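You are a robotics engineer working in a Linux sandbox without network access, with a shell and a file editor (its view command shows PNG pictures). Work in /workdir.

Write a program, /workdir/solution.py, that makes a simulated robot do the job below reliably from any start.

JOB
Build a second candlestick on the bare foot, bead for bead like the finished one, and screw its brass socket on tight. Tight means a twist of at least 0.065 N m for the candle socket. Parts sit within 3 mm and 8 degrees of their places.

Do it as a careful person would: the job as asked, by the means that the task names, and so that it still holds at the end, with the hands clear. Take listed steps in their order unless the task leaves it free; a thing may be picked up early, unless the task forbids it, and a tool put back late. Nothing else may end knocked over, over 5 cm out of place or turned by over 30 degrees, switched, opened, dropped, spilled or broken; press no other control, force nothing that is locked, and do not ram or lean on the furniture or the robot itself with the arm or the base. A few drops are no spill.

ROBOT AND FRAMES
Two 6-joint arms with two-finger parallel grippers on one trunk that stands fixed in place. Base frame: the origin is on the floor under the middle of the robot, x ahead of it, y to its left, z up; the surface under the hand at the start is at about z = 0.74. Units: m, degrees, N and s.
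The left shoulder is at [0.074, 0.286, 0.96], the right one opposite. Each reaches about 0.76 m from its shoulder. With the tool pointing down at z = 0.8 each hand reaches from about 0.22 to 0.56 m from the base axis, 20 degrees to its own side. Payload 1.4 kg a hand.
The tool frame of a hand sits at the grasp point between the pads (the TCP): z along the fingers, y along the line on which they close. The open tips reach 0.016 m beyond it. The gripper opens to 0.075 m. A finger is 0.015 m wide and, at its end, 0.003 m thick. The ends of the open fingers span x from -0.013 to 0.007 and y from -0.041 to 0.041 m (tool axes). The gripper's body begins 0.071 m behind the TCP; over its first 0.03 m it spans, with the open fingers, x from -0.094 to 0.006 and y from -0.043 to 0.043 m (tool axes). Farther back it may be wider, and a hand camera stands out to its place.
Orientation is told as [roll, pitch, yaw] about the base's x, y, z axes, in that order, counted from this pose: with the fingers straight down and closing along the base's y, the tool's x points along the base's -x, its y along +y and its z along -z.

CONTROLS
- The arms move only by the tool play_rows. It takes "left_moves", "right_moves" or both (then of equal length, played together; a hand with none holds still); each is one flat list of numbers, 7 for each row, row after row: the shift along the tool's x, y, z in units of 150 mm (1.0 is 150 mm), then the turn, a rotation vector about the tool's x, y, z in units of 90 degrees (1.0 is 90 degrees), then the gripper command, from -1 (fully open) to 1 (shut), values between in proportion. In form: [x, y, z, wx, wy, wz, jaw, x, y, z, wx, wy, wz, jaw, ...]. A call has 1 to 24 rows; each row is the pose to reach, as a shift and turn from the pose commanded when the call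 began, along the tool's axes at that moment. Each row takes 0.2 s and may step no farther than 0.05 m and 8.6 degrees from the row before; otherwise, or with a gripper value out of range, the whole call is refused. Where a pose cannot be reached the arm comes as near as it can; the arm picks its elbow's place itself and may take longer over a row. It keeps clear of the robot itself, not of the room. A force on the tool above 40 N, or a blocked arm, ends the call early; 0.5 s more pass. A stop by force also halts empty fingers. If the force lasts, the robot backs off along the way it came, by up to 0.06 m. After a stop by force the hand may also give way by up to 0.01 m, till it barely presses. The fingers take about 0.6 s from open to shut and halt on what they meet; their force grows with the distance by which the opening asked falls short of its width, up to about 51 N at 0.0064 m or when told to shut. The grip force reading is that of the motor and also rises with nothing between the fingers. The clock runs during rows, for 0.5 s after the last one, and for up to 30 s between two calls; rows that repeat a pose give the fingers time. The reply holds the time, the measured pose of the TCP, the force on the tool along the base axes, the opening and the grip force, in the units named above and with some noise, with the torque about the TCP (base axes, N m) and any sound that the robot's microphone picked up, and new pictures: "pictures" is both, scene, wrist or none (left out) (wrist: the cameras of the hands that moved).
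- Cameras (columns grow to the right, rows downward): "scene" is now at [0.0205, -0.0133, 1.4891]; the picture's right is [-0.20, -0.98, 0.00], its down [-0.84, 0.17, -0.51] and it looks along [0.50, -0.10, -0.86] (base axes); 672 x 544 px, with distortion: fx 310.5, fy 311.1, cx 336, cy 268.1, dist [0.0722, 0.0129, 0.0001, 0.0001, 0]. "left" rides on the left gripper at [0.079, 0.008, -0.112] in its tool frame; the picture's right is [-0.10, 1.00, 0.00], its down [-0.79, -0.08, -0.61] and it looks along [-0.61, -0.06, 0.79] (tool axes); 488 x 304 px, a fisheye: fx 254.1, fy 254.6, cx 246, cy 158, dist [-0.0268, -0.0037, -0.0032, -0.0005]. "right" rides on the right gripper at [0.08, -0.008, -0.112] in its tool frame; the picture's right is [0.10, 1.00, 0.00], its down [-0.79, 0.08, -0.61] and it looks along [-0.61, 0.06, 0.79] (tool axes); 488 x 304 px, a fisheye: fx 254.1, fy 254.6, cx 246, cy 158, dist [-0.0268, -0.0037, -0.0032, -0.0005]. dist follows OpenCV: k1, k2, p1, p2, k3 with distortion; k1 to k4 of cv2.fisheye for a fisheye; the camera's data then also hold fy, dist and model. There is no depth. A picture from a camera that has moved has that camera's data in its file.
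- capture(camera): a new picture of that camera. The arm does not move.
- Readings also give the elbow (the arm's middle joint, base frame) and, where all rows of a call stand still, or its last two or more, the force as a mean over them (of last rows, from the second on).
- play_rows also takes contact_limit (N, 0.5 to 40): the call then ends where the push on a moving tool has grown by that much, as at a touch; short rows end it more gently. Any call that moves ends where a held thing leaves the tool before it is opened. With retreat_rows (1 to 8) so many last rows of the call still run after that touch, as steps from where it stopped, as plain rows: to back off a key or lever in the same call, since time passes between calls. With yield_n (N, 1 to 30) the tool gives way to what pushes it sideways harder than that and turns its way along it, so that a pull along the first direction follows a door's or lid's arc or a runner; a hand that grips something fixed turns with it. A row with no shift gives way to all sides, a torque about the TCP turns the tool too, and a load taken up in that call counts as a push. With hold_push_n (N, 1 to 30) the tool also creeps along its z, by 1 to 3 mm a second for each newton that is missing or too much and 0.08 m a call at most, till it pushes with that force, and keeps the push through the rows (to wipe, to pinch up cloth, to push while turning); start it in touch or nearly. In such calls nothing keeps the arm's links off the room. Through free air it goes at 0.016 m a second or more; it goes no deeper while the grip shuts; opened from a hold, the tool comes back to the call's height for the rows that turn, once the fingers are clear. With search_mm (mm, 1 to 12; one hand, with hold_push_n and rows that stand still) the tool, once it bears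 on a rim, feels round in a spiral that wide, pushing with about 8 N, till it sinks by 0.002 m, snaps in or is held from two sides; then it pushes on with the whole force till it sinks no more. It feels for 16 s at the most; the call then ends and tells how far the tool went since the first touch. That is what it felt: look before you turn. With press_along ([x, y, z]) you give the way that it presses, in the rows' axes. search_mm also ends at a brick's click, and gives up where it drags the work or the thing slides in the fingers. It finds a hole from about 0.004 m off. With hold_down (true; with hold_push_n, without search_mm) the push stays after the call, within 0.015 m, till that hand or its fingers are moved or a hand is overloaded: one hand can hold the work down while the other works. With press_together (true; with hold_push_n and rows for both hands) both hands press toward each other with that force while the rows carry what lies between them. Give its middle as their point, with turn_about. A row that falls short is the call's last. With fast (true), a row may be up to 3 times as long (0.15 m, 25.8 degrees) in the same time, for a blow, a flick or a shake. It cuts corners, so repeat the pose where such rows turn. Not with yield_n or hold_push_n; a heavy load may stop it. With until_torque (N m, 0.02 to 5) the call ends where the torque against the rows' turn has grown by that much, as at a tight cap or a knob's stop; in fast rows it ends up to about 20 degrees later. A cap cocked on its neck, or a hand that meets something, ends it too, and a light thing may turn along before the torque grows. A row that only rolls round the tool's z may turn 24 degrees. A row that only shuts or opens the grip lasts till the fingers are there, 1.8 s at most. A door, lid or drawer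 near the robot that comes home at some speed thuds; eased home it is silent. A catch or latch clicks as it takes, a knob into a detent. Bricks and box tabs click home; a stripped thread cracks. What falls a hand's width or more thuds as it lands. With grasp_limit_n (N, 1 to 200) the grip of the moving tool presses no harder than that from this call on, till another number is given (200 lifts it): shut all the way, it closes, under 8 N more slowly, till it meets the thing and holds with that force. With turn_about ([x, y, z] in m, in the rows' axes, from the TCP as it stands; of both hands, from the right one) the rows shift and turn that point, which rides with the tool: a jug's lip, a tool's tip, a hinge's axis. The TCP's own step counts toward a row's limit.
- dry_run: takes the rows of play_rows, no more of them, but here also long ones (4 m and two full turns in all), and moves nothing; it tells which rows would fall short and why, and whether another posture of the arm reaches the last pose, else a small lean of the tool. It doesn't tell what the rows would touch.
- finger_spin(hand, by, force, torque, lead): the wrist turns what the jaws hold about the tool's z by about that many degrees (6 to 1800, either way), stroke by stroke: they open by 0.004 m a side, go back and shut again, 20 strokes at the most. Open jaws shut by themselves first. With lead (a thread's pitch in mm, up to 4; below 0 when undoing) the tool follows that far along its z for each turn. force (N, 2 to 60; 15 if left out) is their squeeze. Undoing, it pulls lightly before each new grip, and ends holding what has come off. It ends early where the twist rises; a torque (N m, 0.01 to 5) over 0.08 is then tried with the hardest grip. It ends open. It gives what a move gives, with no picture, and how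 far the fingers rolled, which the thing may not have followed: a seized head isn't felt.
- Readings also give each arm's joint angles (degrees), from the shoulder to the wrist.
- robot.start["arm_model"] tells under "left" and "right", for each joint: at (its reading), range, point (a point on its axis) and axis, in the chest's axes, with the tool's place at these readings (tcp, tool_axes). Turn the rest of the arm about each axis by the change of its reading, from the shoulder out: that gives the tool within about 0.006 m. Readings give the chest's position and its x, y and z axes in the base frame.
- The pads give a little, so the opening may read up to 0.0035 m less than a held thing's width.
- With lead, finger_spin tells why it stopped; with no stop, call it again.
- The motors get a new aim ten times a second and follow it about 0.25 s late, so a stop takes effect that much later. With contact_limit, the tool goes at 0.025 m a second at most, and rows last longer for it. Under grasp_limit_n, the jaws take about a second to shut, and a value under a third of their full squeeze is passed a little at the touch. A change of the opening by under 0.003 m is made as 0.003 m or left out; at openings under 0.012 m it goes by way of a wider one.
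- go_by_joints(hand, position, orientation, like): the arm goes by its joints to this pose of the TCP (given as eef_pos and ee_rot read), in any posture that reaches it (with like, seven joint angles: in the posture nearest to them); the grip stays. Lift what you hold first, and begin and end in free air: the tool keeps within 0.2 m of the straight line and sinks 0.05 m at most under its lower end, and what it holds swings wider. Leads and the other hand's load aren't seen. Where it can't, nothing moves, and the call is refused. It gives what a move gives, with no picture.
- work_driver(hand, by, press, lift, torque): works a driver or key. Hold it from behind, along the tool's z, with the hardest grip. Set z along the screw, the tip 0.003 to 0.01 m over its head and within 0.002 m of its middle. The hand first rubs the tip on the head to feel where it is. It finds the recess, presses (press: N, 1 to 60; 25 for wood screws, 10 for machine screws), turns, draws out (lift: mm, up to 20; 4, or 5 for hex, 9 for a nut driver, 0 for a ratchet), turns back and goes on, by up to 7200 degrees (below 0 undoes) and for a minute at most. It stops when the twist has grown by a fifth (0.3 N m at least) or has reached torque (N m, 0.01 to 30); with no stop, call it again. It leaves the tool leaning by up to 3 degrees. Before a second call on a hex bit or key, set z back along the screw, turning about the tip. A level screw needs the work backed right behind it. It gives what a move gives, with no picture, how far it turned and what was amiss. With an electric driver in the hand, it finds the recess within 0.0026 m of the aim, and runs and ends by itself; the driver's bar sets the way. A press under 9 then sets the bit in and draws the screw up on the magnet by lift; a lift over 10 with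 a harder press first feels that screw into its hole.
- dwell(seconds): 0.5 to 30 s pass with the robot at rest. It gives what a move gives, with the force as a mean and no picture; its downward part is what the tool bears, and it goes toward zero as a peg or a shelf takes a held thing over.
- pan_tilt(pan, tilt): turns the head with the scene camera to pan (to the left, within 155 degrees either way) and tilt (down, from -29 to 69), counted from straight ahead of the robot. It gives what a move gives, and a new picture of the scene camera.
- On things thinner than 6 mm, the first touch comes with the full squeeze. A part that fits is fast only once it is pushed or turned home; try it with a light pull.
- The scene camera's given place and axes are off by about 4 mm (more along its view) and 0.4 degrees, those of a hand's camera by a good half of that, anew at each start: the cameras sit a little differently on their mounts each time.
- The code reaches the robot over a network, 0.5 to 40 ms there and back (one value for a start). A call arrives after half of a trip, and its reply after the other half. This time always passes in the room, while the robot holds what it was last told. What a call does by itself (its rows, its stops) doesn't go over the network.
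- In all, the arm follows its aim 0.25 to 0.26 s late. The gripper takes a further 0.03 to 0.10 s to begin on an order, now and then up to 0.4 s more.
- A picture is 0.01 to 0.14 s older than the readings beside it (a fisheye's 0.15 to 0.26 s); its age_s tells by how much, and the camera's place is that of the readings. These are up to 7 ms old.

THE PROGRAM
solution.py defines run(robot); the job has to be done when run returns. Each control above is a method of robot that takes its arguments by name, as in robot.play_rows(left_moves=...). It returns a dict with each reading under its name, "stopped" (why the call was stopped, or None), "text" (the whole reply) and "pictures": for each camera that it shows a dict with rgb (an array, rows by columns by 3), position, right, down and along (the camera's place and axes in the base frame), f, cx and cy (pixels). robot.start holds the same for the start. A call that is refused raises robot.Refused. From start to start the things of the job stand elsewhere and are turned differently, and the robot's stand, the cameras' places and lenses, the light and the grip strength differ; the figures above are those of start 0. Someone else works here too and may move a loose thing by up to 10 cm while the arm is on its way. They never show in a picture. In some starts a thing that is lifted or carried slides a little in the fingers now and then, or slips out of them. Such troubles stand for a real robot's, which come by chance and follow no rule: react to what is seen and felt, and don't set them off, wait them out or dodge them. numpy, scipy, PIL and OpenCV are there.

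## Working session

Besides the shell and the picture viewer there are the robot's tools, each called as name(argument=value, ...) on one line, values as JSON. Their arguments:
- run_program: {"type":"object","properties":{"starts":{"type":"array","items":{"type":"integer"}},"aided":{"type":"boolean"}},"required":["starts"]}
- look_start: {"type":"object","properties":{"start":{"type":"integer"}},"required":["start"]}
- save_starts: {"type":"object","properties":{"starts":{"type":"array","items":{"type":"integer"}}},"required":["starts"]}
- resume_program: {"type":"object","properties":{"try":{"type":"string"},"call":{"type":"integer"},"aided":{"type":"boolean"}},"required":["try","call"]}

Start 0 reads:
time: 0.0
left_eef_pos: [0.2629, 0.0591, 0.9996]
left_ee_rot: [-1.4, 0.3, -1.0]
left_ft_force: [-0.7, -0.4, 0.4]
left_torque: [-0.04, -0.01, -0.01]
left_grip_width: 0.0749
left_finger_force: 0.0
left_joint angles: [43.8, 15.7, 0.0, 82.3, 81.3, 88.7, 42.8]
left_elbow: [0.1262, 0.2369, 1.214]
right_eef_pos: [0.2811, -0.1808, 1.018]
right_ee_rot: [1.2, -0.1, 0.6]
right_ft_force: [-0.1, -0.4, 0.8]
right_torque: [0.02, -0.01, 0.01]
right_grip_width: 0.0749
right_finger_force: 0.0
right_joint angles: [23.7, 4.0, 0.0, 91.8, 83.6, 88.9, 23.1]
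right_elbow: [0.095, -0.285, 1.2229]
chest position: [0.0, -0.0, 0.9601]
chest axes: [[1.0, 0.0, 0.0], [0.0, 1.0, 0.0], [0.0, 0.0, 1.0]]
head pan, tilt: [-11.3, 59.5]
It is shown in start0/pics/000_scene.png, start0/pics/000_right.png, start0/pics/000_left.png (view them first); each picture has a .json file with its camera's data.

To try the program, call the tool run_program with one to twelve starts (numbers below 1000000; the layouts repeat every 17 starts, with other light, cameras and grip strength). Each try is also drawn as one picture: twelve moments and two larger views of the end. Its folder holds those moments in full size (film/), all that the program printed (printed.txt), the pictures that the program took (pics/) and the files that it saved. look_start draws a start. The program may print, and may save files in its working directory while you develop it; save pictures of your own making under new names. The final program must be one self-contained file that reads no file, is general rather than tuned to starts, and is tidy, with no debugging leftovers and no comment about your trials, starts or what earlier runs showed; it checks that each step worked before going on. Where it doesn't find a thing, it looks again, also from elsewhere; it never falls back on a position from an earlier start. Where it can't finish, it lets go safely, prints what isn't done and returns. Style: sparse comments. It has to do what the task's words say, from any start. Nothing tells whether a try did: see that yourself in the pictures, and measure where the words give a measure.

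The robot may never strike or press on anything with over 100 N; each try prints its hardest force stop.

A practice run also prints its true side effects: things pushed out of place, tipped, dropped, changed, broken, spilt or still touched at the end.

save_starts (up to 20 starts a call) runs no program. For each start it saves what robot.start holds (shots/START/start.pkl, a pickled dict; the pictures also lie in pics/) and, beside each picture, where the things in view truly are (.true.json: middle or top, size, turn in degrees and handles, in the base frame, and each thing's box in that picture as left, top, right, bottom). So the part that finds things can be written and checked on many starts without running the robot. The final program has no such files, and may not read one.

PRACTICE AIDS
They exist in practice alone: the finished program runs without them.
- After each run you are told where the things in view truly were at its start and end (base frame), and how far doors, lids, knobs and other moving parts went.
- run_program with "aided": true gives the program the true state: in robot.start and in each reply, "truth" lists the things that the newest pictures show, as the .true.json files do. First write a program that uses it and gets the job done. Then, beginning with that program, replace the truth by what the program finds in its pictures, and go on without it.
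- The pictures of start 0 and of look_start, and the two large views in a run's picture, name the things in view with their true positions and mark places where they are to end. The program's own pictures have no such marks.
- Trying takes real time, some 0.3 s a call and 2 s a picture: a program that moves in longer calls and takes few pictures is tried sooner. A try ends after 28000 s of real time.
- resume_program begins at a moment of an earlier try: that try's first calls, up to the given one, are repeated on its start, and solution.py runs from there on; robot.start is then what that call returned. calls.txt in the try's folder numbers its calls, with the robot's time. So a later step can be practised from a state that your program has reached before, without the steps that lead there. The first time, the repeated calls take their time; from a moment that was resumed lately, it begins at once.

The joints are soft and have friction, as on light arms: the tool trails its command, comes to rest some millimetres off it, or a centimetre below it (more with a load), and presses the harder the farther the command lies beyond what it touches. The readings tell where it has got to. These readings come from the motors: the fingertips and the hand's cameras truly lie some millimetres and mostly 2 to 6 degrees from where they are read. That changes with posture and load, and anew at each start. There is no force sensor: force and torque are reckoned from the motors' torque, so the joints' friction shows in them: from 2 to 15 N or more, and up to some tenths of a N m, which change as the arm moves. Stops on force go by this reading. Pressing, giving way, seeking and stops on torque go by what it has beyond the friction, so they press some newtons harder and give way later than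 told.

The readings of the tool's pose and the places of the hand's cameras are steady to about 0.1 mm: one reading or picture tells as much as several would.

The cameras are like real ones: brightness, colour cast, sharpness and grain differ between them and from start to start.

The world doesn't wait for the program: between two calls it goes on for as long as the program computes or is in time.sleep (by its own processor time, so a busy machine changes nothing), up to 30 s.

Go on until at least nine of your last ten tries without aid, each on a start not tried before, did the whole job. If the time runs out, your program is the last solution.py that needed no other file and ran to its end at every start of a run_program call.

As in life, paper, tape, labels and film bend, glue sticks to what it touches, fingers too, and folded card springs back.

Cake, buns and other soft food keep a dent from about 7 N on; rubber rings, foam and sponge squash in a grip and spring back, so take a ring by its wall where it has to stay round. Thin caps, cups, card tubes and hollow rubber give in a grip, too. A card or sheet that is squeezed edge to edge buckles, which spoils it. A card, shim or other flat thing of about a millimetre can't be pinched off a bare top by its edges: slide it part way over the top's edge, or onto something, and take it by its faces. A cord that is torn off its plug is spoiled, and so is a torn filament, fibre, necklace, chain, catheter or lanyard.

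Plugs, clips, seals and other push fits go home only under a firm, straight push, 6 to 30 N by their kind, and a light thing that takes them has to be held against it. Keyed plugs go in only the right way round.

```bash
cd /workdir; ls -laR . | head -50; cat start0/pics/*.json; nproc; free -g; python3 -V; python3 -c "import cv2, scipy, numpy; print(cv2.__version__, scipy.__version__, numpy.__version__)"
```

```text
.:
total 16
drwxr-xr-x  4 agent agent 4096 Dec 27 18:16 .
drwxr-xr-x 22 root  root  4096 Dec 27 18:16 ..
drwxr-xr-x  2 agent agent 4096 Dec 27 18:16 pics
drwxr-xr-x  3 agent agent 4096 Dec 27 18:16 start0

./pics:
total 8
drwxr-xr-x 2 agent agent 4096 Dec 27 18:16 .
drwxr-xr-x 4 agent agent 4096 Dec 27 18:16 ..

./start0:
total 12
drwxr-xr-x 3 agent agent 4096 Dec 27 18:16 .
drwxr-xr-x 4 agent agent 4096 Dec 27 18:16 ..
drwxr-xr-x 2 agent agent 4096 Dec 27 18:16 pics

./start0/pics:
total 920
drwxr-xr-x 2 agent agent   4096 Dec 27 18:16 .
drwxr-xr-x 3 agent agent   4096 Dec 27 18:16 ..
-rw-r--r-- 1 agent agent    278 Jan  1  1970 000_left.json
-rw-r--r-- 1 agent agent 228489 Jan  1  1970 000_left.png
-rw-r--r-- 1 agent agent    278 Jan  1  1970 000_right.json
-rw-r--r-- 1 agent agent 225452 Jan  1  1970 000_right.png
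-rw-r--r-- 1 agent agent    276 Jan  1  1970 000_scene.json
-rw-r--r-- 1 agent agent 462371 Jan  1  1970 000_scene.png
{"position": [0.1848, 0.0701, 1.1128], "right": [0.1165, 0.9929, -0.0246], "down": [0.7887, -0.0774, 0.6099], "along": [0.6037, -0.0904, -0.792], "f": 254.1, "cx": 246.0, "cy": 158.0, "fy": 254.6, "dist": [-0.0268, -0.0037, -0.0032, -0.0005], "model": "fisheye", "age_s": 0.252}{"position": [0.2011, -0.1917, 1.1297], "right": [-0.1053, 0.9942, 0.0225], "down": [0.7845, 0.0691, 0.6162], "along": [0.6111, 0.0825, -0.7873], "f": 254.1, "cx": 246.0, "cy": 158.0, "fy": 254.6, "dist": [-0.0268, -0.0037, -0.0032, -0.0005], "model": "fisheye", "age_s": 0.163}{"position": [0.0205, -0.0133, 1.4891], "right": [-0.1963, -0.9805, 0.0], "down": [-0.8445, 0.1691, -0.5081], "along": [0.4982, -0.0998, -0.8613], "f": 310.5, "cx": 336.0, "cy": 268.1, "fy": 311.1, "dist": [0.0722, 0.0129, 0.0001, 0.0001, 0], "model": "radial", "age_s": 0.03}2
               total        used        free      shared  buff/cache   available
Mem:               3           0           3           0           0           3
Swap:              0           0           0
Python 3.13.15
4.12.0 1.16.1 2.3.5
```

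View /workdir/start0/pics/000_scene.png

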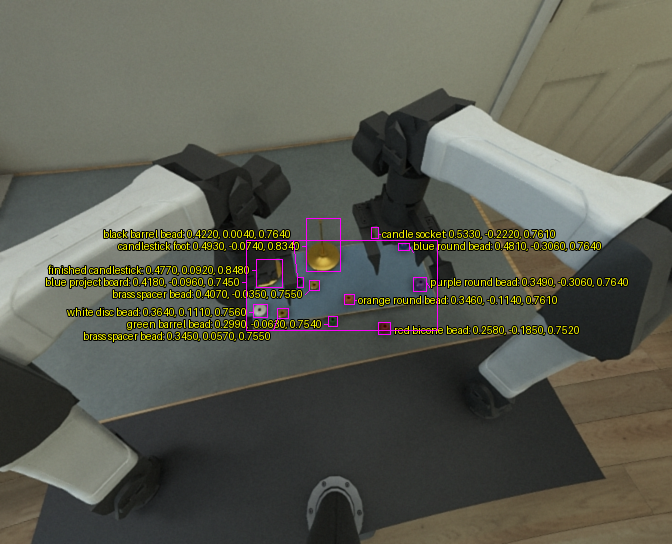

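View /workdir/start0/pics/000_right.png

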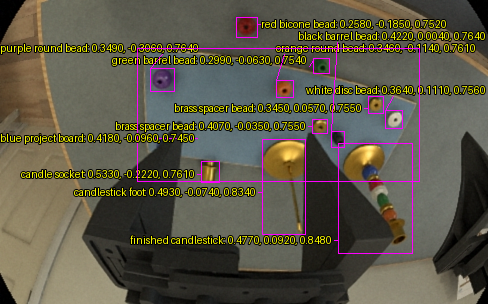

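View /workdir/start0/pics/000_left.png

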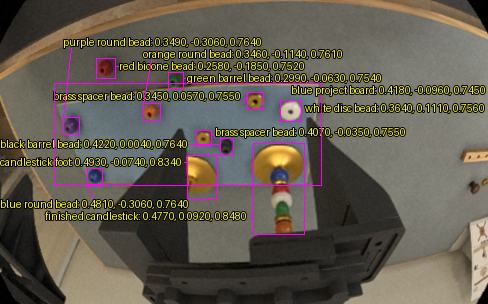

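save_starts(starts=[0,1,2,3,4,5,6,7,8,9,10,11,12,13,14,15,16])

```text
shots/0: start.pkl, pics/000_scene.true.json, pics/000_right.true.json, pics/000_left.true.json
shots/1: start.pkl, pics/000_scene.true.json, pics/000_right.true.json, pics/000_left.true.json
shots/2: start.pkl, pics/000_scene.true.json, pics/000_right.true.json, pics/000_left.true.json
shots/3: start.pkl, pics/000_scene.true.json, pics/000_right.true.json, pics/000_left.true.json
shots/4: start.pkl, pics/000_scene.true.json, pics/000_right.true.json, pics/000_left.true.json
shots/5: start.pkl, pics/000_scene.true.json, pics/000_right.true.json, pics/000_left.true.json
shots/6: start.pkl, pics/000_scene.true.json, pics/000_right.true.json, pics/000_left.true.json
shots/7: start.pkl, pics/000_scene.true.json, pics/000_right.true.json, pics/000_left.true.json
shots/8: start.pkl, pics/000_scene.true.json, pics/000_right.true.json, pics/000_left.true.json
shots/9: start.pkl, pics/000_scene.true.json, pics/000_right.true.json, pics/000_left.true.json
shots/10: start.pkl, pics/000_scene.true.json, pics/000_right.true.json, pics/000_left.true.json
shots/11: start.pkl, pics/000_scene.true.json, pics/000_right.true.json, pics/000_left.true.json
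shots/12: start.pkl, pics/000_scene.true.json, pics/000_right.true.json, pics/000_left.true.json
shots/13: start.pkl, pics/000_scene.true.json, pics/000_right.true.json, pics/000_left.true.json
shots/14: start.pkl, pics/000_scene.true.json, pics/000_right.true.json, pics/000_left.true.json
shots/15: start.pkl, pics/000_scene.true.json, pics/000_right.true.json, pics/000_left.true.json
shots/16: start.pkl, pics/000_scene.true.json, pics/000_right.true.json, pics/000_left.true.json
```

look_start(start=1)

```text
time: 0.0
left_eef_pos: [0.2955, 0.1553, 1.0108]
left_ee_rot: [-1.1, 0.0, -0.4]
left_ft_force: [-0.4, 0.3, 0.2]
left_torque: [0.01, 0.01, 0.0]
left_grip_width: 0.075
left_finger_force: 0.1
left_joint angles: [26.9, 9.3, 0.0, 87.6, 82.7, 89.0, 26.5]
left_elbow: [0.116, 0.2719, 1.2211]
right_eef_pos: [0.2783, -0.4372, 0.9675]
right_ee_rot: [-0.6, 1.5, -0.7]
right_ft_force: [0.1, 0.5, 0.6]
right_torque: [-0.05, 0.03, 0.0]
right_grip_width: 0.075
right_finger_force: 0.0
right_joint angles: [-27.1, 6.3, 0.0, 101.1, 73.7, 91.2, -26.3]
right_elbow: [0.1037, -0.3219, 1.2221]
chest position: [0.0003, 0.0001, 0.9598]
chest axes: [[1.0, 0.0004, 0.0], [-0.0004, 1.0, 0.0], [0.0, 0.0, 1.0]]
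head pan, tilt: [13.5, 64.0]
pictures: runs/002_start1/pics/000_scene.png, runs/002_start1/pics/000_right.png, runs/002_start1/pics/000_left.png
```

```bash
cd /workdir; ls -R shots/0 runs; cat shots/0/pics/000_scene.true.json; echo; python3 -c "
import pickle
s=pickle.load(open('shots/0/start.pkl','rb'))
for k,v in s.items():
    if k=='pictures':
        for c,p in v.items():
            print(c,{a:(b if a!='rgb' else b.shape) for a,b in p.items()})
    else: print(k,repr(v))
"
```

```text
runs:
002_start1

runs/002_start1:
pics

runs/002_start1/pics:
000_left.json
000_left.png
000_right.json
000_right.png
000_scene.json
000_scene.png

shots/0:
pics
start.pkl

shots/0/pics:
000_left.json
000_left.png
000_left.true.json
000_right.json
000_right.png
000_right.true.json
000_scene.json
000_scene.png
000_scene.true.json
{"time_s": 0.0, "things": [{"name": "candlestick foot", "centre": [0.493, -0.074, 0.834], "size": [0.096, 0.096, 0.168], "yaw": -90.0, "tilt": 0, "foot_top_z": [0.75, 0.918], "box": [306, 218, 340, 271]}, {"name": "blue round bead", "centre": [0.481, -0.306, 0.764], "size": [0.033, 0.033, 0.028], "yaw": -47.0, "tilt": 0, "foot_top_z": [0.75, 0.778], "box": [398, 243, 409, 250]}, {"name": "brass spacer bead", "centre": [0.407, -0.035, 0.755], "size": [0.026, 0.026, 0.011], "yaw": 4.0, "tilt": 0, "foot_top_z": [0.75, 0.761], "box": [309, 280, 319, 290]}, {"name": "red bicone bead", "centre": [0.258, -0.185, 0.752], "size": [0.03, 0.03, 0.024], "yaw": -60.0, "tilt": 180, "foot_top_z": [0.74, 0.764], "box": [378, 322, 390, 334]}, {"name": "white disc bead", "centre": [0.364, 0.111, 0.756], "size": [0.032, 0.032, 0.012], "yaw": -81.0, "tilt": 0, "foot_top_z": [0.75, 0.762], "box": [253, 304, 267, 317]}, {"name": "green barrel bead", "centre": [0.299, -0.063, 0.754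], "size": [0.022, 0.022, 0.028], "yaw": -167.0, "tilt": 0, "foot_top_z": [0.74, 0.768], "box": [328, 316, 337, 326]}, {"name": "brass spacer bead", "centre": [0.345, 0.057, 0.755], "size": [0.026, 0.026, 0.011], "yaw": -96.0, "tilt": 0, "foot_top_z": [0.75, 0.761], "box": [277, 308, 288, 318]}, {"name": "orange round bead", "centre": [0.346, -0.114, 0.761], "size": [0.026, 0.026, 0.022], "yaw": 62.0, "tilt": 0, "foot_top_z": [0.75, 0.772], "box": [344, 294, 354, 304]}, {"name": "candle socket", "centre": [0.533, -0.222, 0.761], "size": [0.042, 0.042, 0.038], "yaw": 115.0, "tilt": 49, "foot_top_z": [0.727, 0.796], "box": [371, 227, 378, 238]}, {"name": "finished candlestick", "centre": [0.477, 0.092, 0.848], "size": [0.096, 0.096, 0.197], "yaw": -92.0, "tilt": 0, "foot_top_z": [0.75, 0.947], "box": [256, 259, 282, 287]}, {"name": "purple round bead", "centre": [0.349, -0.306, 0.764], "size": [0.033, 0.033, 0.028], "yaw": -92.0, "tilt": 0, "foot_top_z": [0.75, 0.778], "box": [413, 277, 426, 291]}, {"name": "black barrel bead", "centre": [0.422, 0.004, 0.764], "size": [0.022, 0.022, 0.028], "yaw": -92.0, "tilt": 0, "foot_top_z": [0.75, 0.778], "box": [297, 277, 303, 287]}, {"name": "blue project board", "centre": [0.418, -0.096, 0.745], "size": [0.5, 0.21, 0.01], "yaw": -92.0, "tilt": 0, "foot_top_z": [0.74, 0.75], "box": [246, 240, 437, 330]}]}
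stopped None
text 'time: 0.0\nleft_eef_pos: [0.2629, 0.0591, 0.9996]\nleft_ee_rot: [-1.4, 0.3, -1.0]\nleft_ft_force: [-0.7, -0.4, 0.4]\nleft_torque: [-0.04, -0.01, -0.01]\nleft_grip_width: 0.0749\nleft_finger_force: 0.0\nleft_joint angles: [43.8, 15.7, 0.0, 82.3, 81.3, 88.7, 42.8]\nleft_elbow: [0.1262, 0.2369, 1.214]\nright_eef_pos: [0.2811, -0.1808, 1.018]\nright_ee_rot: [1.2, -0.1, 0.6]\nright_ft_force: [-0.1, -0.4, 0.8]\nright_torque: [0.02, -0.01, 0.01]\nright_grip_width: 0.0749\nright_finger_force: 0.0\nright_joint angles: [23.7, 4.0, 0.0, 91.8, 83.6, 88.9, 23.1]\nright_elbow: [0.095, -0.285, 1.2229]\nchest position: [0.0, -0.0, 0.9601]\nchest axes: [[1.0, 0.0, 0.0], [0.0, 1.0, 0.0], [0.0, 0.0, 1.0]]\nhead pan, tilt: [-11.3, 59.5]'
time 0.0
left_eef_pos [0.2629, 0.0591, 0.9996]
left_ee_rot [-1.4, 0.3, -1.0]
left_ft_force [-0.7, -0.4, 0.4]
left_torque [-0.04, -0.01, -0.01]
left_grip_width 0.0749
left_finger_force 0.0
left_joint angles [43.8, 15.7, 0.0, 82.3, 81.3, 88.7, 42.8]
left_elbow [0.1262, 0.2369, 1.214]
right_eef_pos [0.2811, -0.1808, 1.018]
right_ee_rot [1.2, -0.1, 0.6]
right_ft_force [-0.1, -0.4, 0.8]
right_torque [0.02, -0.01, 0.01]
right_grip_width 0.0749
right_finger_force 0.0
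right_joint angles [23.7, 4.0, 0.0, 91.8, 83.6, 88.9, 23.1]
right_elbow [0.095, -0.285, 1.2229]
chest position [0.0, -0.0, 0.9601]
chest axes [[1.0, 0.0, 0.0], [0.0, 1.0, 0.0], [0.0, 0.0, 1.0]]
head pan, tilt [-11.3, 59.5]
scene {'position': array([ 0.0205, -0.0133,  1.4891]), 'right': array([-0.1963, -0.9805,  0.    ]), 'down': array([-0.8445,  0.1691, -0.5081]), 'along': array([ 0.4982, -0.0998, -0.8613]), 'f': 310.5, 'cx': 336.0, 'cy': 268.1, 'fy': 311.1, 'dist': array([0.0722, 0.0129, 0.0001, 0.0001, 0.    ]), 'model': 'radial', 'age_s': 0.03, 'rgb': (544, 672, 3)}
right {'position': array([ 0.2011, -0.1917,  1.1297]), 'right': array([-0.1053,  0.9942,  0.0225]), 'down': array([0.7845, 0.0691, 0.6162]), 'along': array([ 0.6111,  0.0825, -0.7873]), 'f': 254.1, 'cx': 246.0, 'cy': 158.0, 'fy': 254.6, 'dist': array([-0.0268, -0.0037, -0.0032, -0.0005]), 'model': 'fisheye', 'age_s': 0.163, 'rgb': (304, 488, 3)}
left {'position': array([0.1848, 0.0701, 1.1128]), 'right': array([ 0.1165,  0.9929, -0.0246]), 'down': array([ 0.7887, -0.0774,  0.6099]), 'along': array([ 0.6037, -0.0904, -0.792 ]), 'f': 254.1, 'cx': 246.0, 'cy': 158.0, 'fy': 254.6, 'dist': array([-0.0268, -0.0037, -0.0032, -0.0005]), 'model': 'fisheye', 'age_s': 0.252, 'rgb': (304, 488, 3)}
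arm_model {'left': {'at': [43.75, 15.73, 0.0, 82.26, 81.26, 88.72, 42.78], 'range': [[-148.0, 173.0], [-88.0, 118.0], [0.0, 0.0], [2.0, 175.0], [-88.0, 88.0], [2.0, 178.0], [-118.0, 118.0]], 'point': [[0.06, 0.3, -0.0409], [0.0744, 0.2862, 0.0], [0.0744, 0.2862, 0.0], [0.1261, 0.2367, 0.2541], [0.3074, 0.0631, 0.2795], [0.3366, 0.0351, 0.206], [0.3079, 0.0616, 0.1702]], 'axis': [[0.0, 0.0, -1.0], [0.6916, 0.7223, 0.0], [0.0, 0.0, 0.0], [0.6916, 0.7223, 0.0], [0.6916, 0.7223, 0.0], [0.7223, -0.6915, 0.013], [0.0061, 0.0251, 0.9997]], 'slides': [False, False, False, False, False, False, False], 'tcp': [0.2631, 0.059, 0.0395], 'tool_axes': [[-0.9998, 0.0172, 0.0056], [0.0171, 0.9995, -0.0252], [-0.0061, -0.0251, -0.9997]]}, 'right': {'at': [23.67, 4.0, 0.0, 91.79, 83.59, 88.91, 23.12], 'range': [[-148.0, 173.0], [-88.0, 118.0], [0.0, 0.0], [2.0, 175.0], [-88.0, 88.0], [2.0, 178.0], [-118.0, 118.0]], 'point': [[0.06, -0.3, -0.0409], [0.0783, -0.2919, 0.0], [0.0783, -0.2919, 0.0], [0.0952, -0.2846, 0.2634], [0.324, -0.1843, 0.2983], [0.3609, -0.1681, 0.2248], [0.3248, -0.1832, 0.189]], 'axis': [[0.0, 0.0, 1.0], [-0.4015, 0.9159, 0.0], [0.0, 0.0, 0.0], [-0.4015, 0.9159, 0.0], [-0.4015, 0.9159, 0.0], [-0.9158, -0.4014, -0.0108], [0.0023, 0.0218, -0.9998]], 'slides': [False, False, False, False, False, False, False], 'tcp': [0.2811, -0.1808, 0.058], 'tool_axes': [[-1.0, -0.0096, -0.0025], [-0.0097, 0.9997, 0.0217], [0.0023, 0.0218, -0.9998]]}}
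```

View /workdir/runs/002_start1/pics/000_scene.png

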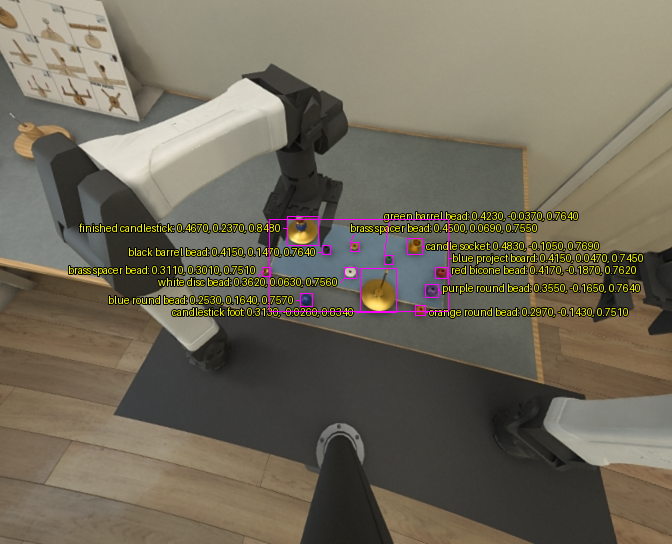

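```bash
cd /workdir; mkdir -p tools scratch; cat > tools/truth.py <<'E'
import json,glob,sys
def truth(d):
    out=[]
    for f in sorted(glob.glob(d+'/pics/000_*.true.json')):
        for t in json.load(open(f))['things']:
            if not any(o['name']==t['name'] and o['centre']==t['centre'] for o in out): out.append(t)
    return out
if __name__=='__main__':
    for s in sys.argv[1:]:
        print('---',s)
        for t in sorted(truth('shots/'+s),key=lambda t:t['name']):
            print('  %-24s'%t['name'],t['centre'],t['size'],'yaw',t['yaw'],'tilt',t['tilt'],t['foot_top_z'],{k:v for k,v in t.items() if k not in('name','centre','size','yaw','tilt','foot_top_z','box')} or '')
E
python3 tools/truth.py 0 1 2 3 4 5 6 7 8
```

```text
--- 0
  black barrel bead        [0.422, 0.004, 0.764] [0.022, 0.022, 0.028] yaw -92.0 tilt 0 [0.75, 0.778] 
  blue project board       [0.418, -0.096, 0.745] [0.5, 0.21, 0.01] yaw -92.0 tilt 0 [0.74, 0.75] 
  blue round bead          [0.481, -0.306, 0.764] [0.033, 0.033, 0.028] yaw -47.0 tilt 0 [0.75, 0.778] 
  brass spacer bead        [0.407, -0.035, 0.755] [0.026, 0.026, 0.011] yaw 4.0 tilt 0 [0.75, 0.761] 
  brass spacer bead        [0.345, 0.057, 0.755] [0.026, 0.026, 0.011] yaw -96.0 tilt 0 [0.75, 0.761] 
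  candle socket            [0.533, -0.222, 0.761] [0.042, 0.042, 0.038] yaw 115.0 tilt 49 [0.727, 0.796] 
  candlestick foot         [0.493, -0.074, 0.834] [0.096, 0.096, 0.168] yaw -90.0 tilt 0 [0.75, 0.918] 
  finished candlestick     [0.477, 0.092, 0.848] [0.096, 0.096, 0.197] yaw -92.0 tilt 0 [0.75, 0.947] 
  green barrel bead        [0.299, -0.063, 0.754] [0.022, 0.022, 0.028] yaw -167.0 tilt 0 [0.74, 0.768] 
  orange round bead        [0.346, -0.114, 0.761] [0.026, 0.026, 0.022] yaw 62.0 tilt 0 [0.75, 0.772] 
  purple round bead        [0.349, -0.306, 0.764] [0.033, 0.033, 0.028] yaw -92.0 tilt 0 [0.75, 0.778] 
  red bicone bead          [0.258, -0.185, 0.752] [0.03, 0.03, 0.024] yaw -60.0 tilt 180 [0.74, 0.764] 
  white disc bead          [0.364, 0.111, 0.756] [0.032, 0.032, 0.012] yaw -81.0 tilt 0 [0.75, 0.762] 
--- 1
  black barrel bead        [0.415, 0.147, 0.764] [0.022, 0.022, 0.028] yaw -90.0 tilt 0 [0.75, 0.778] 
  blue project board       [0.415, 0.047, 0.745] [0.5, 0.21, 0.01] yaw -90.0 tilt 0 [0.74, 0.75] 
  blue round bead          [0.253, 0.164, 0.757] [0.033, 0.033, 0.028] yaw 36.0 tilt 112 [0.735, 0.779] 
  brass spacer bead        [0.45, 0.069, 0.755] [0.026, 0.026, 0.011] yaw -16.0 tilt 0 [0.75, 0.761] 
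  brass spacer bead        [0.311, 0.301, 0.751] [0.026, 0.026, 0.011] yaw 162.0 tilt 40 [0.735, 0.767] 
  candle socket            [0.483, -0.105, 0.769] [0.042, 0.042, 0.038] yaw -60.0 tilt 0 [0.75, 0.788] 
  candlestick foot         [0.313, -0.026, 0.834] [0.096, 0.096, 0.168] yaw 1.0 tilt 0 [0.75, 0.918] 
  finished candlestick     [0.467, 0.237, 0.848] [0.096, 0.096, 0.197] yaw -90.0 tilt 0 [0.75, 0.947] 
  green barrel bead        [0.423, -0.037, 0.764] [0.022, 0.022, 0.028] yaw 72.0 tilt 0 [0.75, 0.778] 
  orange round bead        [0.297, -0.143, 0.751] [0.026, 0.026, 0.022] yaw -169.0 tilt 0 [0.74, 0.762] 
  purple round bead        [0.355, -0.165, 0.764] [0.033, 0.033, 0.028] yaw -90.0 tilt 0 [0.75, 0.778] 
  red bicone bead          [0.417, -0.187, 0.762] [0.03, 0.03, 0.024] yaw -47.0 tilt 0 [0.75, 0.774] 
  white disc bead          [0.362, 0.063, 0.756] [0.032, 0.032, 0.012] yaw -144.0 tilt 0 [0.75, 0.762] 
--- 2
  black barrel bead        [0.498, 0.154, 0.764] [0.022, 0.022, 0.028] yaw -88.0 tilt 0 [0.75, 0.778] 
  blue project board       [0.501, 0.054, 0.745] [0.5, 0.21, 0.01] yaw -88.0 tilt 0 [0.74, 0.75] 
  blue round bead          [0.403, 0.119, 0.764] [0.033, 0.033, 0.028] yaw -103.0 tilt 0 [0.75, 0.778] 
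  brass spacer bead        [0.396, 0.27, 0.755] [0.026, 0.026, 0.011] yaw 162.0 tilt 0 [0.75, 0.761] 
  brass spacer bead        [0.398, 0.039, 0.755] [0.026, 0.026, 0.011] yaw 113.0 tilt 0 [0.75, 0.761] 
  candle socket            [0.419, -0.077, 0.769] [0.042, 0.042, 0.038] yaw -94.0 tilt 0 [0.75, 0.788] 
  candlestick foot         [0.589, 0.094, 0.834] [0.096, 0.096, 0.168] yaw -16.0 tilt 0 [0.75, 0.918] 
  finished candlestick     [0.548, 0.245, 0.848] [0.096, 0.096, 0.197] yaw -88.0 tilt 0 [0.75, 0.947] 
  green barrel bead        [0.541, -0.24, 0.754] [0.022, 0.022, 0.028] yaw 163.0 tilt 180 [0.74, 0.768] 
  orange round bead        [0.458, 0.274, 0.761] [0.026, 0.026, 0.022] yaw 119.0 tilt 0 [0.75, 0.772] 
  purple round bead        [0.447, -0.16, 0.764] [0.033, 0.033, 0.028] yaw -88.0 tilt 0 [0.75, 0.778] 
  red bicone bead          [0.499, -0.002, 0.762] [0.03, 0.03, 0.024] yaw 14.0 tilt 0 [0.75, 0.774] 
  white disc bead          [0.633, -0.002, 0.746] [0.032, 0.032, 0.012] yaw -108.0 tilt 0 [0.74, 0.752] 
--- 3
  black barrel bead        [0.365, 0.047, 0.764] [0.022, 0.022, 0.028] yaw -90.0 tilt 0 [0.75, 0.778] 
  blue project board       [0.365, -0.053, 0.745] [0.5, 0.21, 0.01] yaw -90.0 tilt 0 [0.74, 0.75] 
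  blue round bead          [0.233, -0.268, 0.757] [0.033, 0.033, 0.028] yaw -100.0 tilt 67 [0.734, 0.779] 
  brass spacer bead        [0.368, -0.059, 0.755] [0.026, 0.026, 0.011] yaw -177.0 tilt 0 [0.75, 0.761] 
  brass spacer bead        [0.252, -0.175, 0.751] [0.026, 0.026, 0.011] yaw 41.0 tilt 35 [0.736, 0.766] 
  candle socket            [0.291, -0.058, 0.769] [0.042, 0.042, 0.038] yaw -152.0 tilt 0 [0.75, 0.788] 
  candlestick foot         [0.461, -0.05, 0.834] [0.096, 0.096, 0.168] yaw 165.0 tilt 0 [0.75, 0.918] 
  finished candlestick     [0.417, 0.137, 0.848] [0.096, 0.096, 0.197] yaw -90.0 tilt 0 [0.75, 0.947] 
  green barrel bead        [0.483, -0.138, 0.754] [0.022, 0.022, 0.028] yaw 37.0 tilt 0 [0.74, 0.768] 
  orange round bead        [0.228, 0.166, 0.753] [0.026, 0.026, 0.022] yaw 152.0 tilt 112 [0.735, 0.771] 
  purple round bead        [0.305, -0.265, 0.764] [0.033, 0.033, 0.028] yaw -90.0 tilt 0 [0.75, 0.778] 
  red bicone bead          [0.465, -0.197, 0.762] [0.03, 0.03, 0.024] yaw -150.0 tilt 0 [0.75, 0.774] 
  white disc bead          [0.255, 0.069, 0.754] [0.032, 0.032, 0.012] yaw -178.0 tilt 42 [0.738, 0.769] 
--- 4
  black barrel bead        [0.465, 0.139, 0.764] [0.022, 0.022, 0.028] yaw -90.0 tilt 0 [0.75, 0.778] 
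  blue project board       [0.464, 0.039, 0.745] [0.5, 0.21, 0.01] yaw -90.0 tilt 0 [0.74, 0.75] 
  blue round bead          [0.518, -0.079, 0.764] [0.033, 0.033, 0.028] yaw 4.0 tilt 0 [0.75, 0.778] 
  brass spacer bead        [0.405, 0.139, 0.755] [0.026, 0.026, 0.011] yaw -90.0 tilt 0 [0.75, 0.761] 
  brass spacer bead        [0.421, 0.205, 0.755] [0.026, 0.026, 0.011] yaw 85.0 tilt 0 [0.75, 0.761] 
  candle socket            [0.522, -0.2, 0.769] [0.042, 0.042, 0.038] yaw -104.0 tilt 0 [0.75, 0.788] 
  candlestick foot         [0.504, 0.038, 0.834] [0.096, 0.096, 0.168] yaw -90.0 tilt 0 [0.75, 0.918] 
  finished candlestick     [0.517, 0.228, 0.848] [0.096, 0.096, 0.197] yaw -90.0 tilt 0 [0.75, 0.947] 
  green barrel bead        [0.386, -0.011, 0.764] [0.022, 0.022, 0.028] yaw 38.0 tilt 0 [0.75, 0.778] 
  orange round bead        [0.346, 0.106, 0.751] [0.026, 0.026, 0.022] yaw 103.0 tilt 0 [0.74, 0.762] 
  purple round bead        [0.404, -0.173, 0.764] [0.033, 0.033, 0.028] yaw -90.0 tilt 0 [0.75, 0.778] 
  red bicone bead          [0.551, 0.125, 0.762] [0.03, 0.03, 0.024] yaw -78.0 tilt 0 [0.75, 0.774] 
  white disc bead          [0.353, 0.252, 0.753] [0.032, 0.032, 0.012] yaw -29.0 tilt 33 [0.736, 0.769] 
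--- 5
  black barrel bead        [0.517, 0.088, 0.764] [0.022, 0.022, 0.028] yaw -87.0 tilt 0 [0.75, 0.778] 
  blue project board       [0.523, -0.011, 0.745] [0.5, 0.21, 0.01] yaw -87.0 tilt 0 [0.74, 0.75] 
  blue round bead          [0.409, -0.131, 0.756] [0.033, 0.033, 0.028] yaw 141.0 tilt 16 [0.736, 0.776] 
  brass spacer bead        [0.445, 0.243, 0.751] [0.026, 0.026, 0.011] yaw 70.0 tilt 33 [0.737, 0.764] 
  brass spacer bead        [0.554, 0.08, 0.755] [0.026, 0.026, 0.011] yaw -84.0 tilt 0 [0.75, 0.761] 
  candle socket            [0.566, -0.256, 0.769] [0.042, 0.042, 0.038] yaw -93.0 tilt 0 [0.75, 0.788] 
  candlestick foot         [0.563, -0.009, 0.834] [0.096, 0.096, 0.168] yaw -87.0 tilt 0 [0.75, 0.918] 
  finished candlestick     [0.563, 0.181, 0.848] [0.096, 0.096, 0.197] yaw -87.0 tilt 0 [0.75, 0.947] 
  green barrel bead        [0.478, -0.018, 0.764] [0.022, 0.022, 0.028] yaw -140.0 tilt 0 [0.75, 0.778] 
  orange round bead        [0.471, 0.191, 0.761] [0.026, 0.026, 0.022] yaw 69.0 tilt 0 [0.75, 0.772] 
  purple round bead        [0.476, -0.227, 0.764] [0.033, 0.033, 0.028] yaw -87.0 tilt 0 [0.75, 0.778] 
  red bicone bead          [0.612, 0.081, 0.762] [0.03, 0.03, 0.024] yaw -87.0 tilt 0 [0.75, 0.774] 
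  white disc bead          [0.403, 0.138, 0.753] [0.032, 0.032, 0.012] yaw 85.0 tilt 40 [0.737, 0.77] 
--- 6
  black barrel bead        [0.507, 0.018, 0.764] [0.022, 0.022, 0.028] yaw -89.0 tilt 0 [0.75, 0.778] 
  blue project board       [0.51, -0.082, 0.745] [0.5, 0.21, 0.01] yaw -89.0 tilt 0 [0.74, 0.75] 
  blue round bead          [0.413, -0.17, 0.764] [0.033, 0.033, 0.028] yaw -142.0 tilt 0 [0.75, 0.778] 
  brass spacer bead        [0.574, 0.015, 0.755] [0.026, 0.026, 0.011] yaw 172.0 tilt 0 [0.75, 0.761] 
  brass spacer bead        [0.424, 0.028, 0.755] [0.026, 0.026, 0.011] yaw -6.0 tilt 0 [0.75, 0.761] 
  candle socket            [0.527, -0.199, 0.769] [0.042, 0.042, 0.038] yaw 27.0 tilt 0 [0.75, 0.788] 
  candlestick foot         [0.561, -0.064, 0.834] [0.096, 0.096, 0.168] yaw 95.0 tilt 0 [0.75, 0.918] 
  finished candlestick     [0.557, 0.109, 0.848] [0.096, 0.096, 0.197] yaw -89.0 tilt 0 [0.75, 0.947] 
  green barrel bead        [0.475, -0.044, 0.764] [0.022, 0.022, 0.028] yaw 128.0 tilt 0 [0.75, 0.778] 
  orange round bead        [0.58, -0.294, 0.761] [0.026, 0.026, 0.022] yaw 178.0 tilt 0 [0.75, 0.772] 
  purple round bead        [0.455, -0.295, 0.764] [0.033, 0.033, 0.028] yaw -89.0 tilt 0 [0.75, 0.778] 
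  red bicone bead          [0.391, -0.11, 0.752] [0.03, 0.03, 0.024] yaw 171.0 tilt 0 [0.74, 0.764] 
  white disc bead          [0.441, 0.171, 0.754] [0.032, 0.032, 0.012] yaw -105.0 tilt 42 [0.736, 0.771] 
--- 7
  black barrel bead        [0.402, 0.099, 0.764] [0.022, 0.022, 0.028] yaw -87.0 tilt 0 [0.75, 0.778] 
  blue project board       [0.408, -0.001, 0.745] [0.5, 0.21, 0.01] yaw -87.0 tilt 0 [0.74, 0.75] 
  blue round bead          [0.293, -0.223, 0.754] [0.033, 0.033, 0.028] yaw 106.0 tilt 0 [0.74, 0.768] 
  brass spacer bead        [0.299, 0.081, 0.755] [0.026, 0.026, 0.011] yaw -31.0 tilt 0 [0.75, 0.761] 
  brass spacer bead        [0.295, -0.035, 0.751] [0.026, 0.026, 0.011] yaw -122.0 tilt 33 [0.736, 0.765] 
  candle socket            [0.533, -0.139, 0.76] [0.042, 0.042, 0.038] yaw 109.0 tilt 9 [0.737, 0.783] 
  candlestick foot         [0.427, 0.003, 0.834] [0.096, 0.096, 0.168] yaw -169.0 tilt 0 [0.75, 0.918] 
  finished candlestick     [0.448, 0.192, 0.848] [0.096, 0.096, 0.197] yaw -87.0 tilt 0 [0.75, 0.947] 
  green barrel bead        [0.341, 0.156, 0.764] [0.022, 0.022, 0.028] yaw -174.0 tilt 0 [0.75, 0.778] 
  orange round bead        [0.372, -0.115, 0.761] [0.026, 0.026, 0.022] yaw 176.0 tilt 0 [0.75, 0.772] 
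  purple round bead        [0.36, -0.216, 0.764] [0.033, 0.033, 0.028] yaw -87.0 tilt 0 [0.75, 0.778] 
  red bicone bead          [0.423, -0.219, 0.762] [0.03, 0.03, 0.024] yaw 158.0 tilt 0 [0.75, 0.774] 
  white disc bead          [0.298, 0.231, 0.756] [0.032, 0.032, 0.012] yaw -157.0 tilt 0 [0.75, 0.762] 
--- 8
  black barrel bead        [0.415, 0.147, 0.764] [0.022, 0.022, 0.028] yaw -90.0 tilt 0 [0.75, 0.778] 
  blue project board       [0.415, 0.047, 0.745] [0.5, 0.21, 0.01] yaw -90.0 tilt 0 [0.74, 0.75] 
  blue round bead          [0.344, 0.101, 0.764] [0.033, 0.033, 0.028] yaw 108.0 tilt 0 [0.75, 0.778] 
  brass spacer bead        [0.416, -0.095, 0.755] [0.026, 0.026, 0.011] yaw 175.0 tilt 0 [0.75, 0.761] 
  brass spacer bead        [0.469, -0.209, 0.752] [0.026, 0.026, 0.011] yaw -155.0 tilt 43 [0.735, 0.768] 
  candle socket            [0.515, -0.036, 0.769] [0.042, 0.042, 0.038] yaw -58.0 tilt 0 [0.75, 0.788] 
  candlestick foot         [0.545, 0.097, 0.831] [0.096, 0.096, 0.168] yaw 130.0 tilt 10 [0.736, 0.925] 
  finished candlestick     [0.467, 0.237, 0.848] [0.096, 0.096, 0.197] yaw -90.0 tilt 0 [0.75, 0.947] 
  green barrel bead        [0.397, -0.158, 0.764] [0.022, 0.022, 0.028] yaw 6.0 tilt 0 [0.75, 0.778] 
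  orange round bead        [0.26, -0.101, 0.751] [0.026, 0.026, 0.022] yaw -11.0 tilt 180 [0.74, 0.762] 
  purple round bead        [0.355, -0.165, 0.764] [0.033, 0.033, 0.028] yaw -90.0 tilt 0 [0.75, 0.778] 
  red bicone bead          [0.419, 0.059, 0.762] [0.03, 0.03, 0.024] yaw 0.0 tilt 0 [0.75, 0.774] 
  white disc bead          [0.354, 0.017, 0.756] [0.032, 0.032, 0.012] yaw -126.0 tilt 0 [0.75, 0.762] 
```

```bash
cd /workdir; python3 tools/truth.py 9 10 11 12 13 14 15 16
```

```text
--- 9
  black barrel bead        [0.473, 0.049, 0.764] [0.022, 0.022, 0.028] yaw -94.0 tilt 0 [0.75, 0.778] 
  blue project board       [0.466, -0.051, 0.745] [0.5, 0.21, 0.01] yaw -94.0 tilt 0 [0.74, 0.75] 
  blue round bead          [0.444, -0.352, 0.754] [0.033, 0.033, 0.028] yaw 163.0 tilt 180 [0.74, 0.768] 
  brass spacer bead        [0.347, -0.155, 0.752] [0.026, 0.026, 0.011] yaw -103.0 tilt 45 [0.737, 0.766] 
  brass spacer bead        [0.454, -0.132, 0.755] [0.026, 0.026, 0.011] yaw 117.0 tilt 0 [0.75, 0.761] 
  candle socket            [0.568, 0.043, 0.769] [0.042, 0.042, 0.038] yaw -156.0 tilt 0 [0.75, 0.788] 
  candlestick foot         [0.341, -0.056, 0.832] [0.096, 0.096, 0.168] yaw 161.0 tilt 12 [0.738, 0.926] 
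  finished candlestick     [0.532, 0.135, 0.848] [0.096, 0.096, 0.197] yaw -94.0 tilt 0 [0.75, 0.947] 
  green barrel bead        [0.478, -0.186, 0.764] [0.022, 0.022, 0.028] yaw 1.0 tilt 0 [0.75, 0.778] 
  orange round bead        [0.56, -0.143, 0.761] [0.026, 0.026, 0.022] yaw -29.0 tilt 0 [0.75, 0.772] 
  purple round bead        [0.39, -0.258, 0.764] [0.033, 0.033, 0.028] yaw -94.0 tilt 0 [0.75, 0.778] 
  red bicone bead          [0.468, -0.01, 0.762] [0.03, 0.03, 0.024] yaw -102.0 tilt 0 [0.75, 0.774] 
  white disc bead          [0.389, 0.038, 0.756] [0.032, 0.032, 0.012] yaw -94.0 tilt 0 [0.75, 0.762] 
--- 10
  black barrel bead        [0.422, 0.054, 0.764] [0.022, 0.022, 0.028] yaw -92.0 tilt 0 [0.75, 0.778] 
  blue project board       [0.419, -0.046, 0.745] [0.5, 0.21, 0.01] yaw -92.0 tilt 0 [0.74, 0.75] 
  blue round bead          [0.311, -0.156, 0.764] [0.033, 0.033, 0.028] yaw -149.0 tilt 0 [0.75, 0.778] 
  brass spacer bead        [0.363, 0.001, 0.755] [0.026, 0.026, 0.011] yaw -44.0 tilt 0 [0.75, 0.761] 
  brass spacer bead        [0.489, -0.264, 0.755] [0.026, 0.026, 0.011] yaw -60.0 tilt 0 [0.75, 0.761] 
  candle socket            [0.3, -0.039, 0.76] [0.042, 0.042, 0.038] yaw -59.0 tilt 5 [0.738, 0.781] 
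  candlestick foot         [0.503, -0.124, 0.834] [0.096, 0.096, 0.168] yaw 160.0 tilt 0 [0.75, 0.918] 
  finished candlestick     [0.476, 0.142, 0.848] [0.096, 0.096, 0.197] yaw -92.0 tilt 0 [0.75, 0.947] 
  green barrel bead        [0.374, -0.149, 0.764] [0.022, 0.022, 0.028] yaw 177.0 tilt 0 [0.75, 0.778] 
  orange round bead        [0.355, 0.165, 0.761] [0.026, 0.026, 0.022] yaw 101.0 tilt 0 [0.75, 0.772] 
  purple round bead        [0.352, -0.256, 0.764] [0.033, 0.033, 0.028] yaw -92.0 tilt 0 [0.75, 0.778] 
  red bicone bead          [0.293, -0.222, 0.752] [0.03, 0.03, 0.024] yaw -69.0 tilt 0 [0.74, 0.764] 
  white disc bead          [0.458, -0.018, 0.756] [0.032, 0.032, 0.012] yaw -65.0 tilt 0 [0.75, 0.762] 
--- 11
  black barrel bead        [0.352, 0.133, 0.764] [0.022, 0.022, 0.028] yaw -93.0 tilt 0 [0.75, 0.778] 
  blue project board       [0.346, 0.034, 0.745] [0.5, 0.21, 0.01] yaw -93.0 tilt 0 [0.74, 0.75] 
  blue round bead          [0.403, 0.135, 0.764] [0.033, 0.033, 0.028] yaw -28.0 tilt 0 [0.75, 0.778] 
  brass spacer bead        [0.3, 0.255, 0.755] [0.026, 0.026, 0.011] yaw 11.0 tilt 0 [0.75, 0.761] 
  brass spacer bead        [0.302, -0.022, 0.755] [0.026, 0.026, 0.011] yaw 90.0 tilt 0 [0.75, 0.761] 
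  candle socket            [0.269, 0.141, 0.769] [0.042, 0.042, 0.038] yaw -4.0 tilt 0 [0.75, 0.788] 
  candlestick foot         [0.433, -0.126, 0.834] [0.096, 0.096, 0.168] yaw -17.0 tilt 0 [0.75, 0.918] 
  finished candlestick     [0.409, 0.22, 0.848] [0.096, 0.096, 0.197] yaw -93.0 tilt 0 [0.75, 0.947] 
  green barrel bead        [0.295, -0.067, 0.764] [0.022, 0.022, 0.028] yaw 109.0 tilt 0 [0.75, 0.778] 
  orange round bead        [0.27, 0.057, 0.761] [0.026, 0.026, 0.022] yaw 35.0 tilt 0 [0.75, 0.772] 
  purple round bead        [0.274, -0.175, 0.764] [0.033, 0.033, 0.028] yaw -93.0 tilt 0 [0.75, 0.778] 
  red bicone bead          [0.416, 0.039, 0.762] [0.03, 0.03, 0.024] yaw 53.0 tilt 0 [0.75, 0.774] 
  white disc bead          [0.296, 0.197, 0.756] [0.032, 0.032, 0.012] yaw -93.0 tilt 0 [0.75, 0.762] 
--- 12
  black barrel bead        [0.517, 0.093, 0.764] [0.022, 0.022, 0.028] yaw -92.0 tilt 0 [0.75, 0.778] 
  blue project board       [0.514, -0.007, 0.745] [0.5, 0.21, 0.01] yaw -92.0 tilt 0 [0.74, 0.75] 
  blue round bead          [0.423, -0.051, 0.764] [0.033, 0.033, 0.028] yaw -143.0 tilt 0 [0.75, 0.778] 
  brass spacer bead        [0.4, 0.005, 0.751] [0.026, 0.026, 0.011] yaw -170.0 tilt 33 [0.738, 0.763] 
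  brass spacer bead        [0.51, -0.038, 0.755] [0.026, 0.026, 0.011] yaw -13.0 tilt 0 [0.75, 0.761] 
  candle socket            [0.576, -0.196, 0.769] [0.042, 0.042, 0.038] yaw 7.0 tilt 0 [0.75, 0.788] 
  candlestick foot         [0.432, 0.265, 0.832] [0.096, 0.096, 0.168] yaw -82.0 tilt 12 [0.738, 0.925] 
  finished candlestick     [0.572, 0.182, 0.848] [0.096, 0.096, 0.197] yaw -92.0 tilt 0 [0.75, 0.947] 
  green barrel bead        [0.633, 0.052, 0.751] [0.022, 0.022, 0.028] yaw -178.0 tilt 90 [0.736, 0.766] 
  orange round bead        [0.615, -0.086, 0.761] [0.026, 0.026, 0.022] yaw 162.0 tilt 0 [0.75, 0.772] 
  purple round bead        [0.447, -0.217, 0.764] [0.033, 0.033, 0.028] yaw -92.0 tilt 0 [0.75, 0.778] 
  red bicone bead          [0.435, 0.144, 0.762] [0.03, 0.03, 0.024] yaw 42.0 tilt 0 [0.75, 0.774] 
  white disc bead          [0.472, 0.087, 0.756] [0.032, 0.032, 0.012] yaw 102.0 tilt 0 [0.75, 0.762] 
--- 13
  black barrel bead        [0.366, 0.124, 0.764] [0.022, 0.022, 0.028] yaw -85.0 tilt 0 [0.75, 0.778] 
  blue project board       [0.375, 0.025, 0.745] [0.5, 0.21, 0.01] yaw -85.0 tilt 0 [0.74, 0.75] 
  blue round bead          [0.267, 0.125, 0.764] [0.033, 0.033, 0.028] yaw -78.0 tilt 0 [0.75, 0.778] 
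  brass spacer bead        [0.256, 0.048, 0.75] [0.026, 0.026, 0.011] yaw -133.0 tilt 29 [0.737, 0.764] 
  brass spacer bead        [0.277, -0.13, 0.752] [0.026, 0.026, 0.011] yaw -138.0 tilt 44 [0.735, 0.768] 
  candle socket            [0.416, -0.192, 0.769] [0.042, 0.042, 0.038] yaw 21.0 tilt 0 [0.75, 0.788] 
  candlestick foot         [0.394, 0.033, 0.834] [0.096, 0.096, 0.168] yaw -2.0 tilt 0 [0.75, 0.918] 
  finished candlestick     [0.41, 0.219, 0.848] [0.096, 0.096, 0.197] yaw -85.0 tilt 0 [0.75, 0.947] 
  green barrel bead        [0.277, -0.206, 0.754] [0.022, 0.022, 0.028] yaw -174.0 tilt 0 [0.74, 0.768] 
  orange round bead        [0.317, -0.073, 0.761] [0.026, 0.026, 0.022] yaw -101.0 tilt 0 [0.75, 0.772] 
  purple round bead        [0.333, -0.192, 0.764] [0.033, 0.033, 0.028] yaw -85.0 tilt 0 [0.75, 0.778] 
  red bicone bead          [0.477, -0.165, 0.762] [0.03, 0.03, 0.024] yaw -8.0 tilt 0 [0.75, 0.774] 
  white disc bead          [0.287, 0.242, 0.756] [0.032, 0.032, 0.012] yaw -87.0 tilt 0 [0.75, 0.762] 
--- 14
  black barrel bead        [0.47, 0.03, 0.764] [0.022, 0.022, 0.028] yaw -88.0 tilt 0 [0.75, 0.778] 
  blue project board       [0.473, -0.07, 0.745] [0.5, 0.21, 0.01] yaw -88.0 tilt 0 [0.74, 0.75] 
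  blue round bead          [0.277, -0.207, 0.757] [0.033, 0.033, 0.028] yaw 83.0 tilt 45 [0.73, 0.783] 
  brass spacer bead        [0.396, 0.109, 0.755] [0.026, 0.026, 0.011] yaw 121.0 tilt 0 [0.75, 0.761] 
  brass spacer bead        [0.442, -0.152, 0.755] [0.026, 0.026, 0.011] yaw -85.0 tilt 0 [0.75, 0.761] 
  candle socket            [0.508, -0.161, 0.769] [0.042, 0.042, 0.038] yaw -68.0 tilt 0 [0.75, 0.788] 
  candlestick foot         [0.576, -0.045, 0.834] [0.096, 0.096, 0.168] yaw 79.0 tilt 0 [0.75, 0.918] 
  finished candlestick     [0.518, 0.122, 0.848] [0.096, 0.096, 0.197] yaw -88.0 tilt 0 [0.75, 0.947] 
  green barrel bead        [0.475, -0.215, 0.764] [0.022, 0.022, 0.028] yaw 85.0 tilt 0 [0.75, 0.778] 
  orange round bead        [0.577, -0.229, 0.761] [0.026, 0.026, 0.022] yaw 69.0 tilt 0 [0.75, 0.772] 
  purple round bead        [0.421, -0.284, 0.764] [0.033, 0.033, 0.028] yaw -88.0 tilt 0 [0.75, 0.778] 
  red bicone bead          [0.398, -0.04, 0.762] [0.03, 0.03, 0.024] yaw 155.0 tilt 0 [0.75, 0.774] 
  white disc bead          [0.381, -0.174, 0.756] [0.032, 0.032, 0.012] yaw 102.0 tilt 0 [0.75, 0.762] 
--- 15
  black barrel bead        [0.515, 0.147, 0.764] [0.022, 0.022, 0.028] yaw -90.0 tilt 0 [0.75, 0.778] 
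  blue project board       [0.515, 0.047, 0.745] [0.5, 0.21, 0.01] yaw -90.0 tilt 0 [0.74, 0.75] 
  blue round bead          [0.36, 0.262, 0.754] [0.033, 0.033, 0.028] yaw -57.0 tilt 180 [0.74, 0.768] 
  brass spacer bead        [0.401, 0.137, 0.751] [0.026, 0.026, 0.011] yaw 135.0 tilt 33 [0.736, 0.765] 
  brass spacer bead        [0.582, 0.159, 0.755] [0.026, 0.026, 0.011] yaw 60.0 tilt 0 [0.75, 0.761] 
  candle socket            [0.517, -0.134, 0.769] [0.042, 0.042, 0.038] yaw -128.0 tilt 0 [0.75, 0.788] 
  candlestick foot         [0.597, 0.08, 0.834] [0.096, 0.096, 0.168] yaw 90.0 tilt 0 [0.75, 0.918] 
  finished candlestick     [0.567, 0.237, 0.848] [0.096, 0.096, 0.197] yaw -90.0 tilt 0 [0.75, 0.947] 
  green barrel bead        [0.608, -0.134, 0.764] [0.022, 0.022, 0.028] yaw -14.0 tilt 0 [0.75, 0.778] 
  orange round bead        [0.461, 0.05, 0.761] [0.026, 0.026, 0.022] yaw 21.0 tilt 0 [0.75, 0.772] 
  purple round bead        [0.455, -0.165, 0.764] [0.033, 0.033, 0.028] yaw -90.0 tilt 0 [0.75, 0.778] 
  red bicone bead          [0.395, 0.027, 0.752] [0.03, 0.03, 0.024] yaw -148.0 tilt 0 [0.74, 0.764] 
  white disc bead          [0.427, 0.204, 0.756] [0.032, 0.032, 0.012] yaw -113.0 tilt 0 [0.75, 0.762] 
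--- 16
  black barrel bead        [0.369, 0.008, 0.764] [0.022, 0.022, 0.028] yaw -89.0 tilt 0 [0.75, 0.778] 
  blue project board       [0.372, -0.092, 0.745] [0.5, 0.21, 0.01] yaw -89.0 tilt 0 [0.74, 0.75] 
  blue round bead          [0.469, -0.272, 0.764] [0.033, 0.033, 0.028] yaw 152.0 tilt 0 [0.75, 0.778] 
  brass spacer bead        [0.256, 0.126, 0.753] [0.026, 0.026, 0.011] yaw 50.0 tilt 56 [0.735, 0.771] 
  brass spacer bead        [0.263, -0.262, 0.751] [0.026, 0.026, 0.011] yaw 99.0 tilt 35 [0.738, 0.764] 
  candle socket            [0.404, -0.241, 0.769] [0.042, 0.042, 0.038] yaw 18.0 tilt 0 [0.75, 0.788] 
  candlestick foot         [0.412, -0.091, 0.834] [0.096, 0.096, 0.168] yaw -89.0 tilt 0 [0.75, 0.918] 
  finished candlestick     [0.419, 0.099, 0.848] [0.096, 0.096, 0.197] yaw -89.0 tilt 0 [0.75, 0.947] 
  green barrel bead        [0.451, -0.32, 0.764] [0.022, 0.022, 0.028] yaw -180.0 tilt 0 [0.75, 0.778] 
  orange round bead        [0.373, -0.3, 0.761] [0.026, 0.026, 0.022] yaw 30.0 tilt 0 [0.75, 0.772] 
  purple round bead        [0.318, -0.306, 0.764] [0.033, 0.033, 0.028] yaw -89.0 tilt 0 [0.75, 0.778] 
  red bicone bead          [0.285, -0.214, 0.762] [0.03, 0.03, 0.024] yaw -89.0 tilt 0 [0.75, 0.774] 
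  white disc bead          [0.462, 0.008, 0.756] [0.032, 0.032, 0.012] yaw 165.0 tilt 0 [0.75, 0.762] 
```

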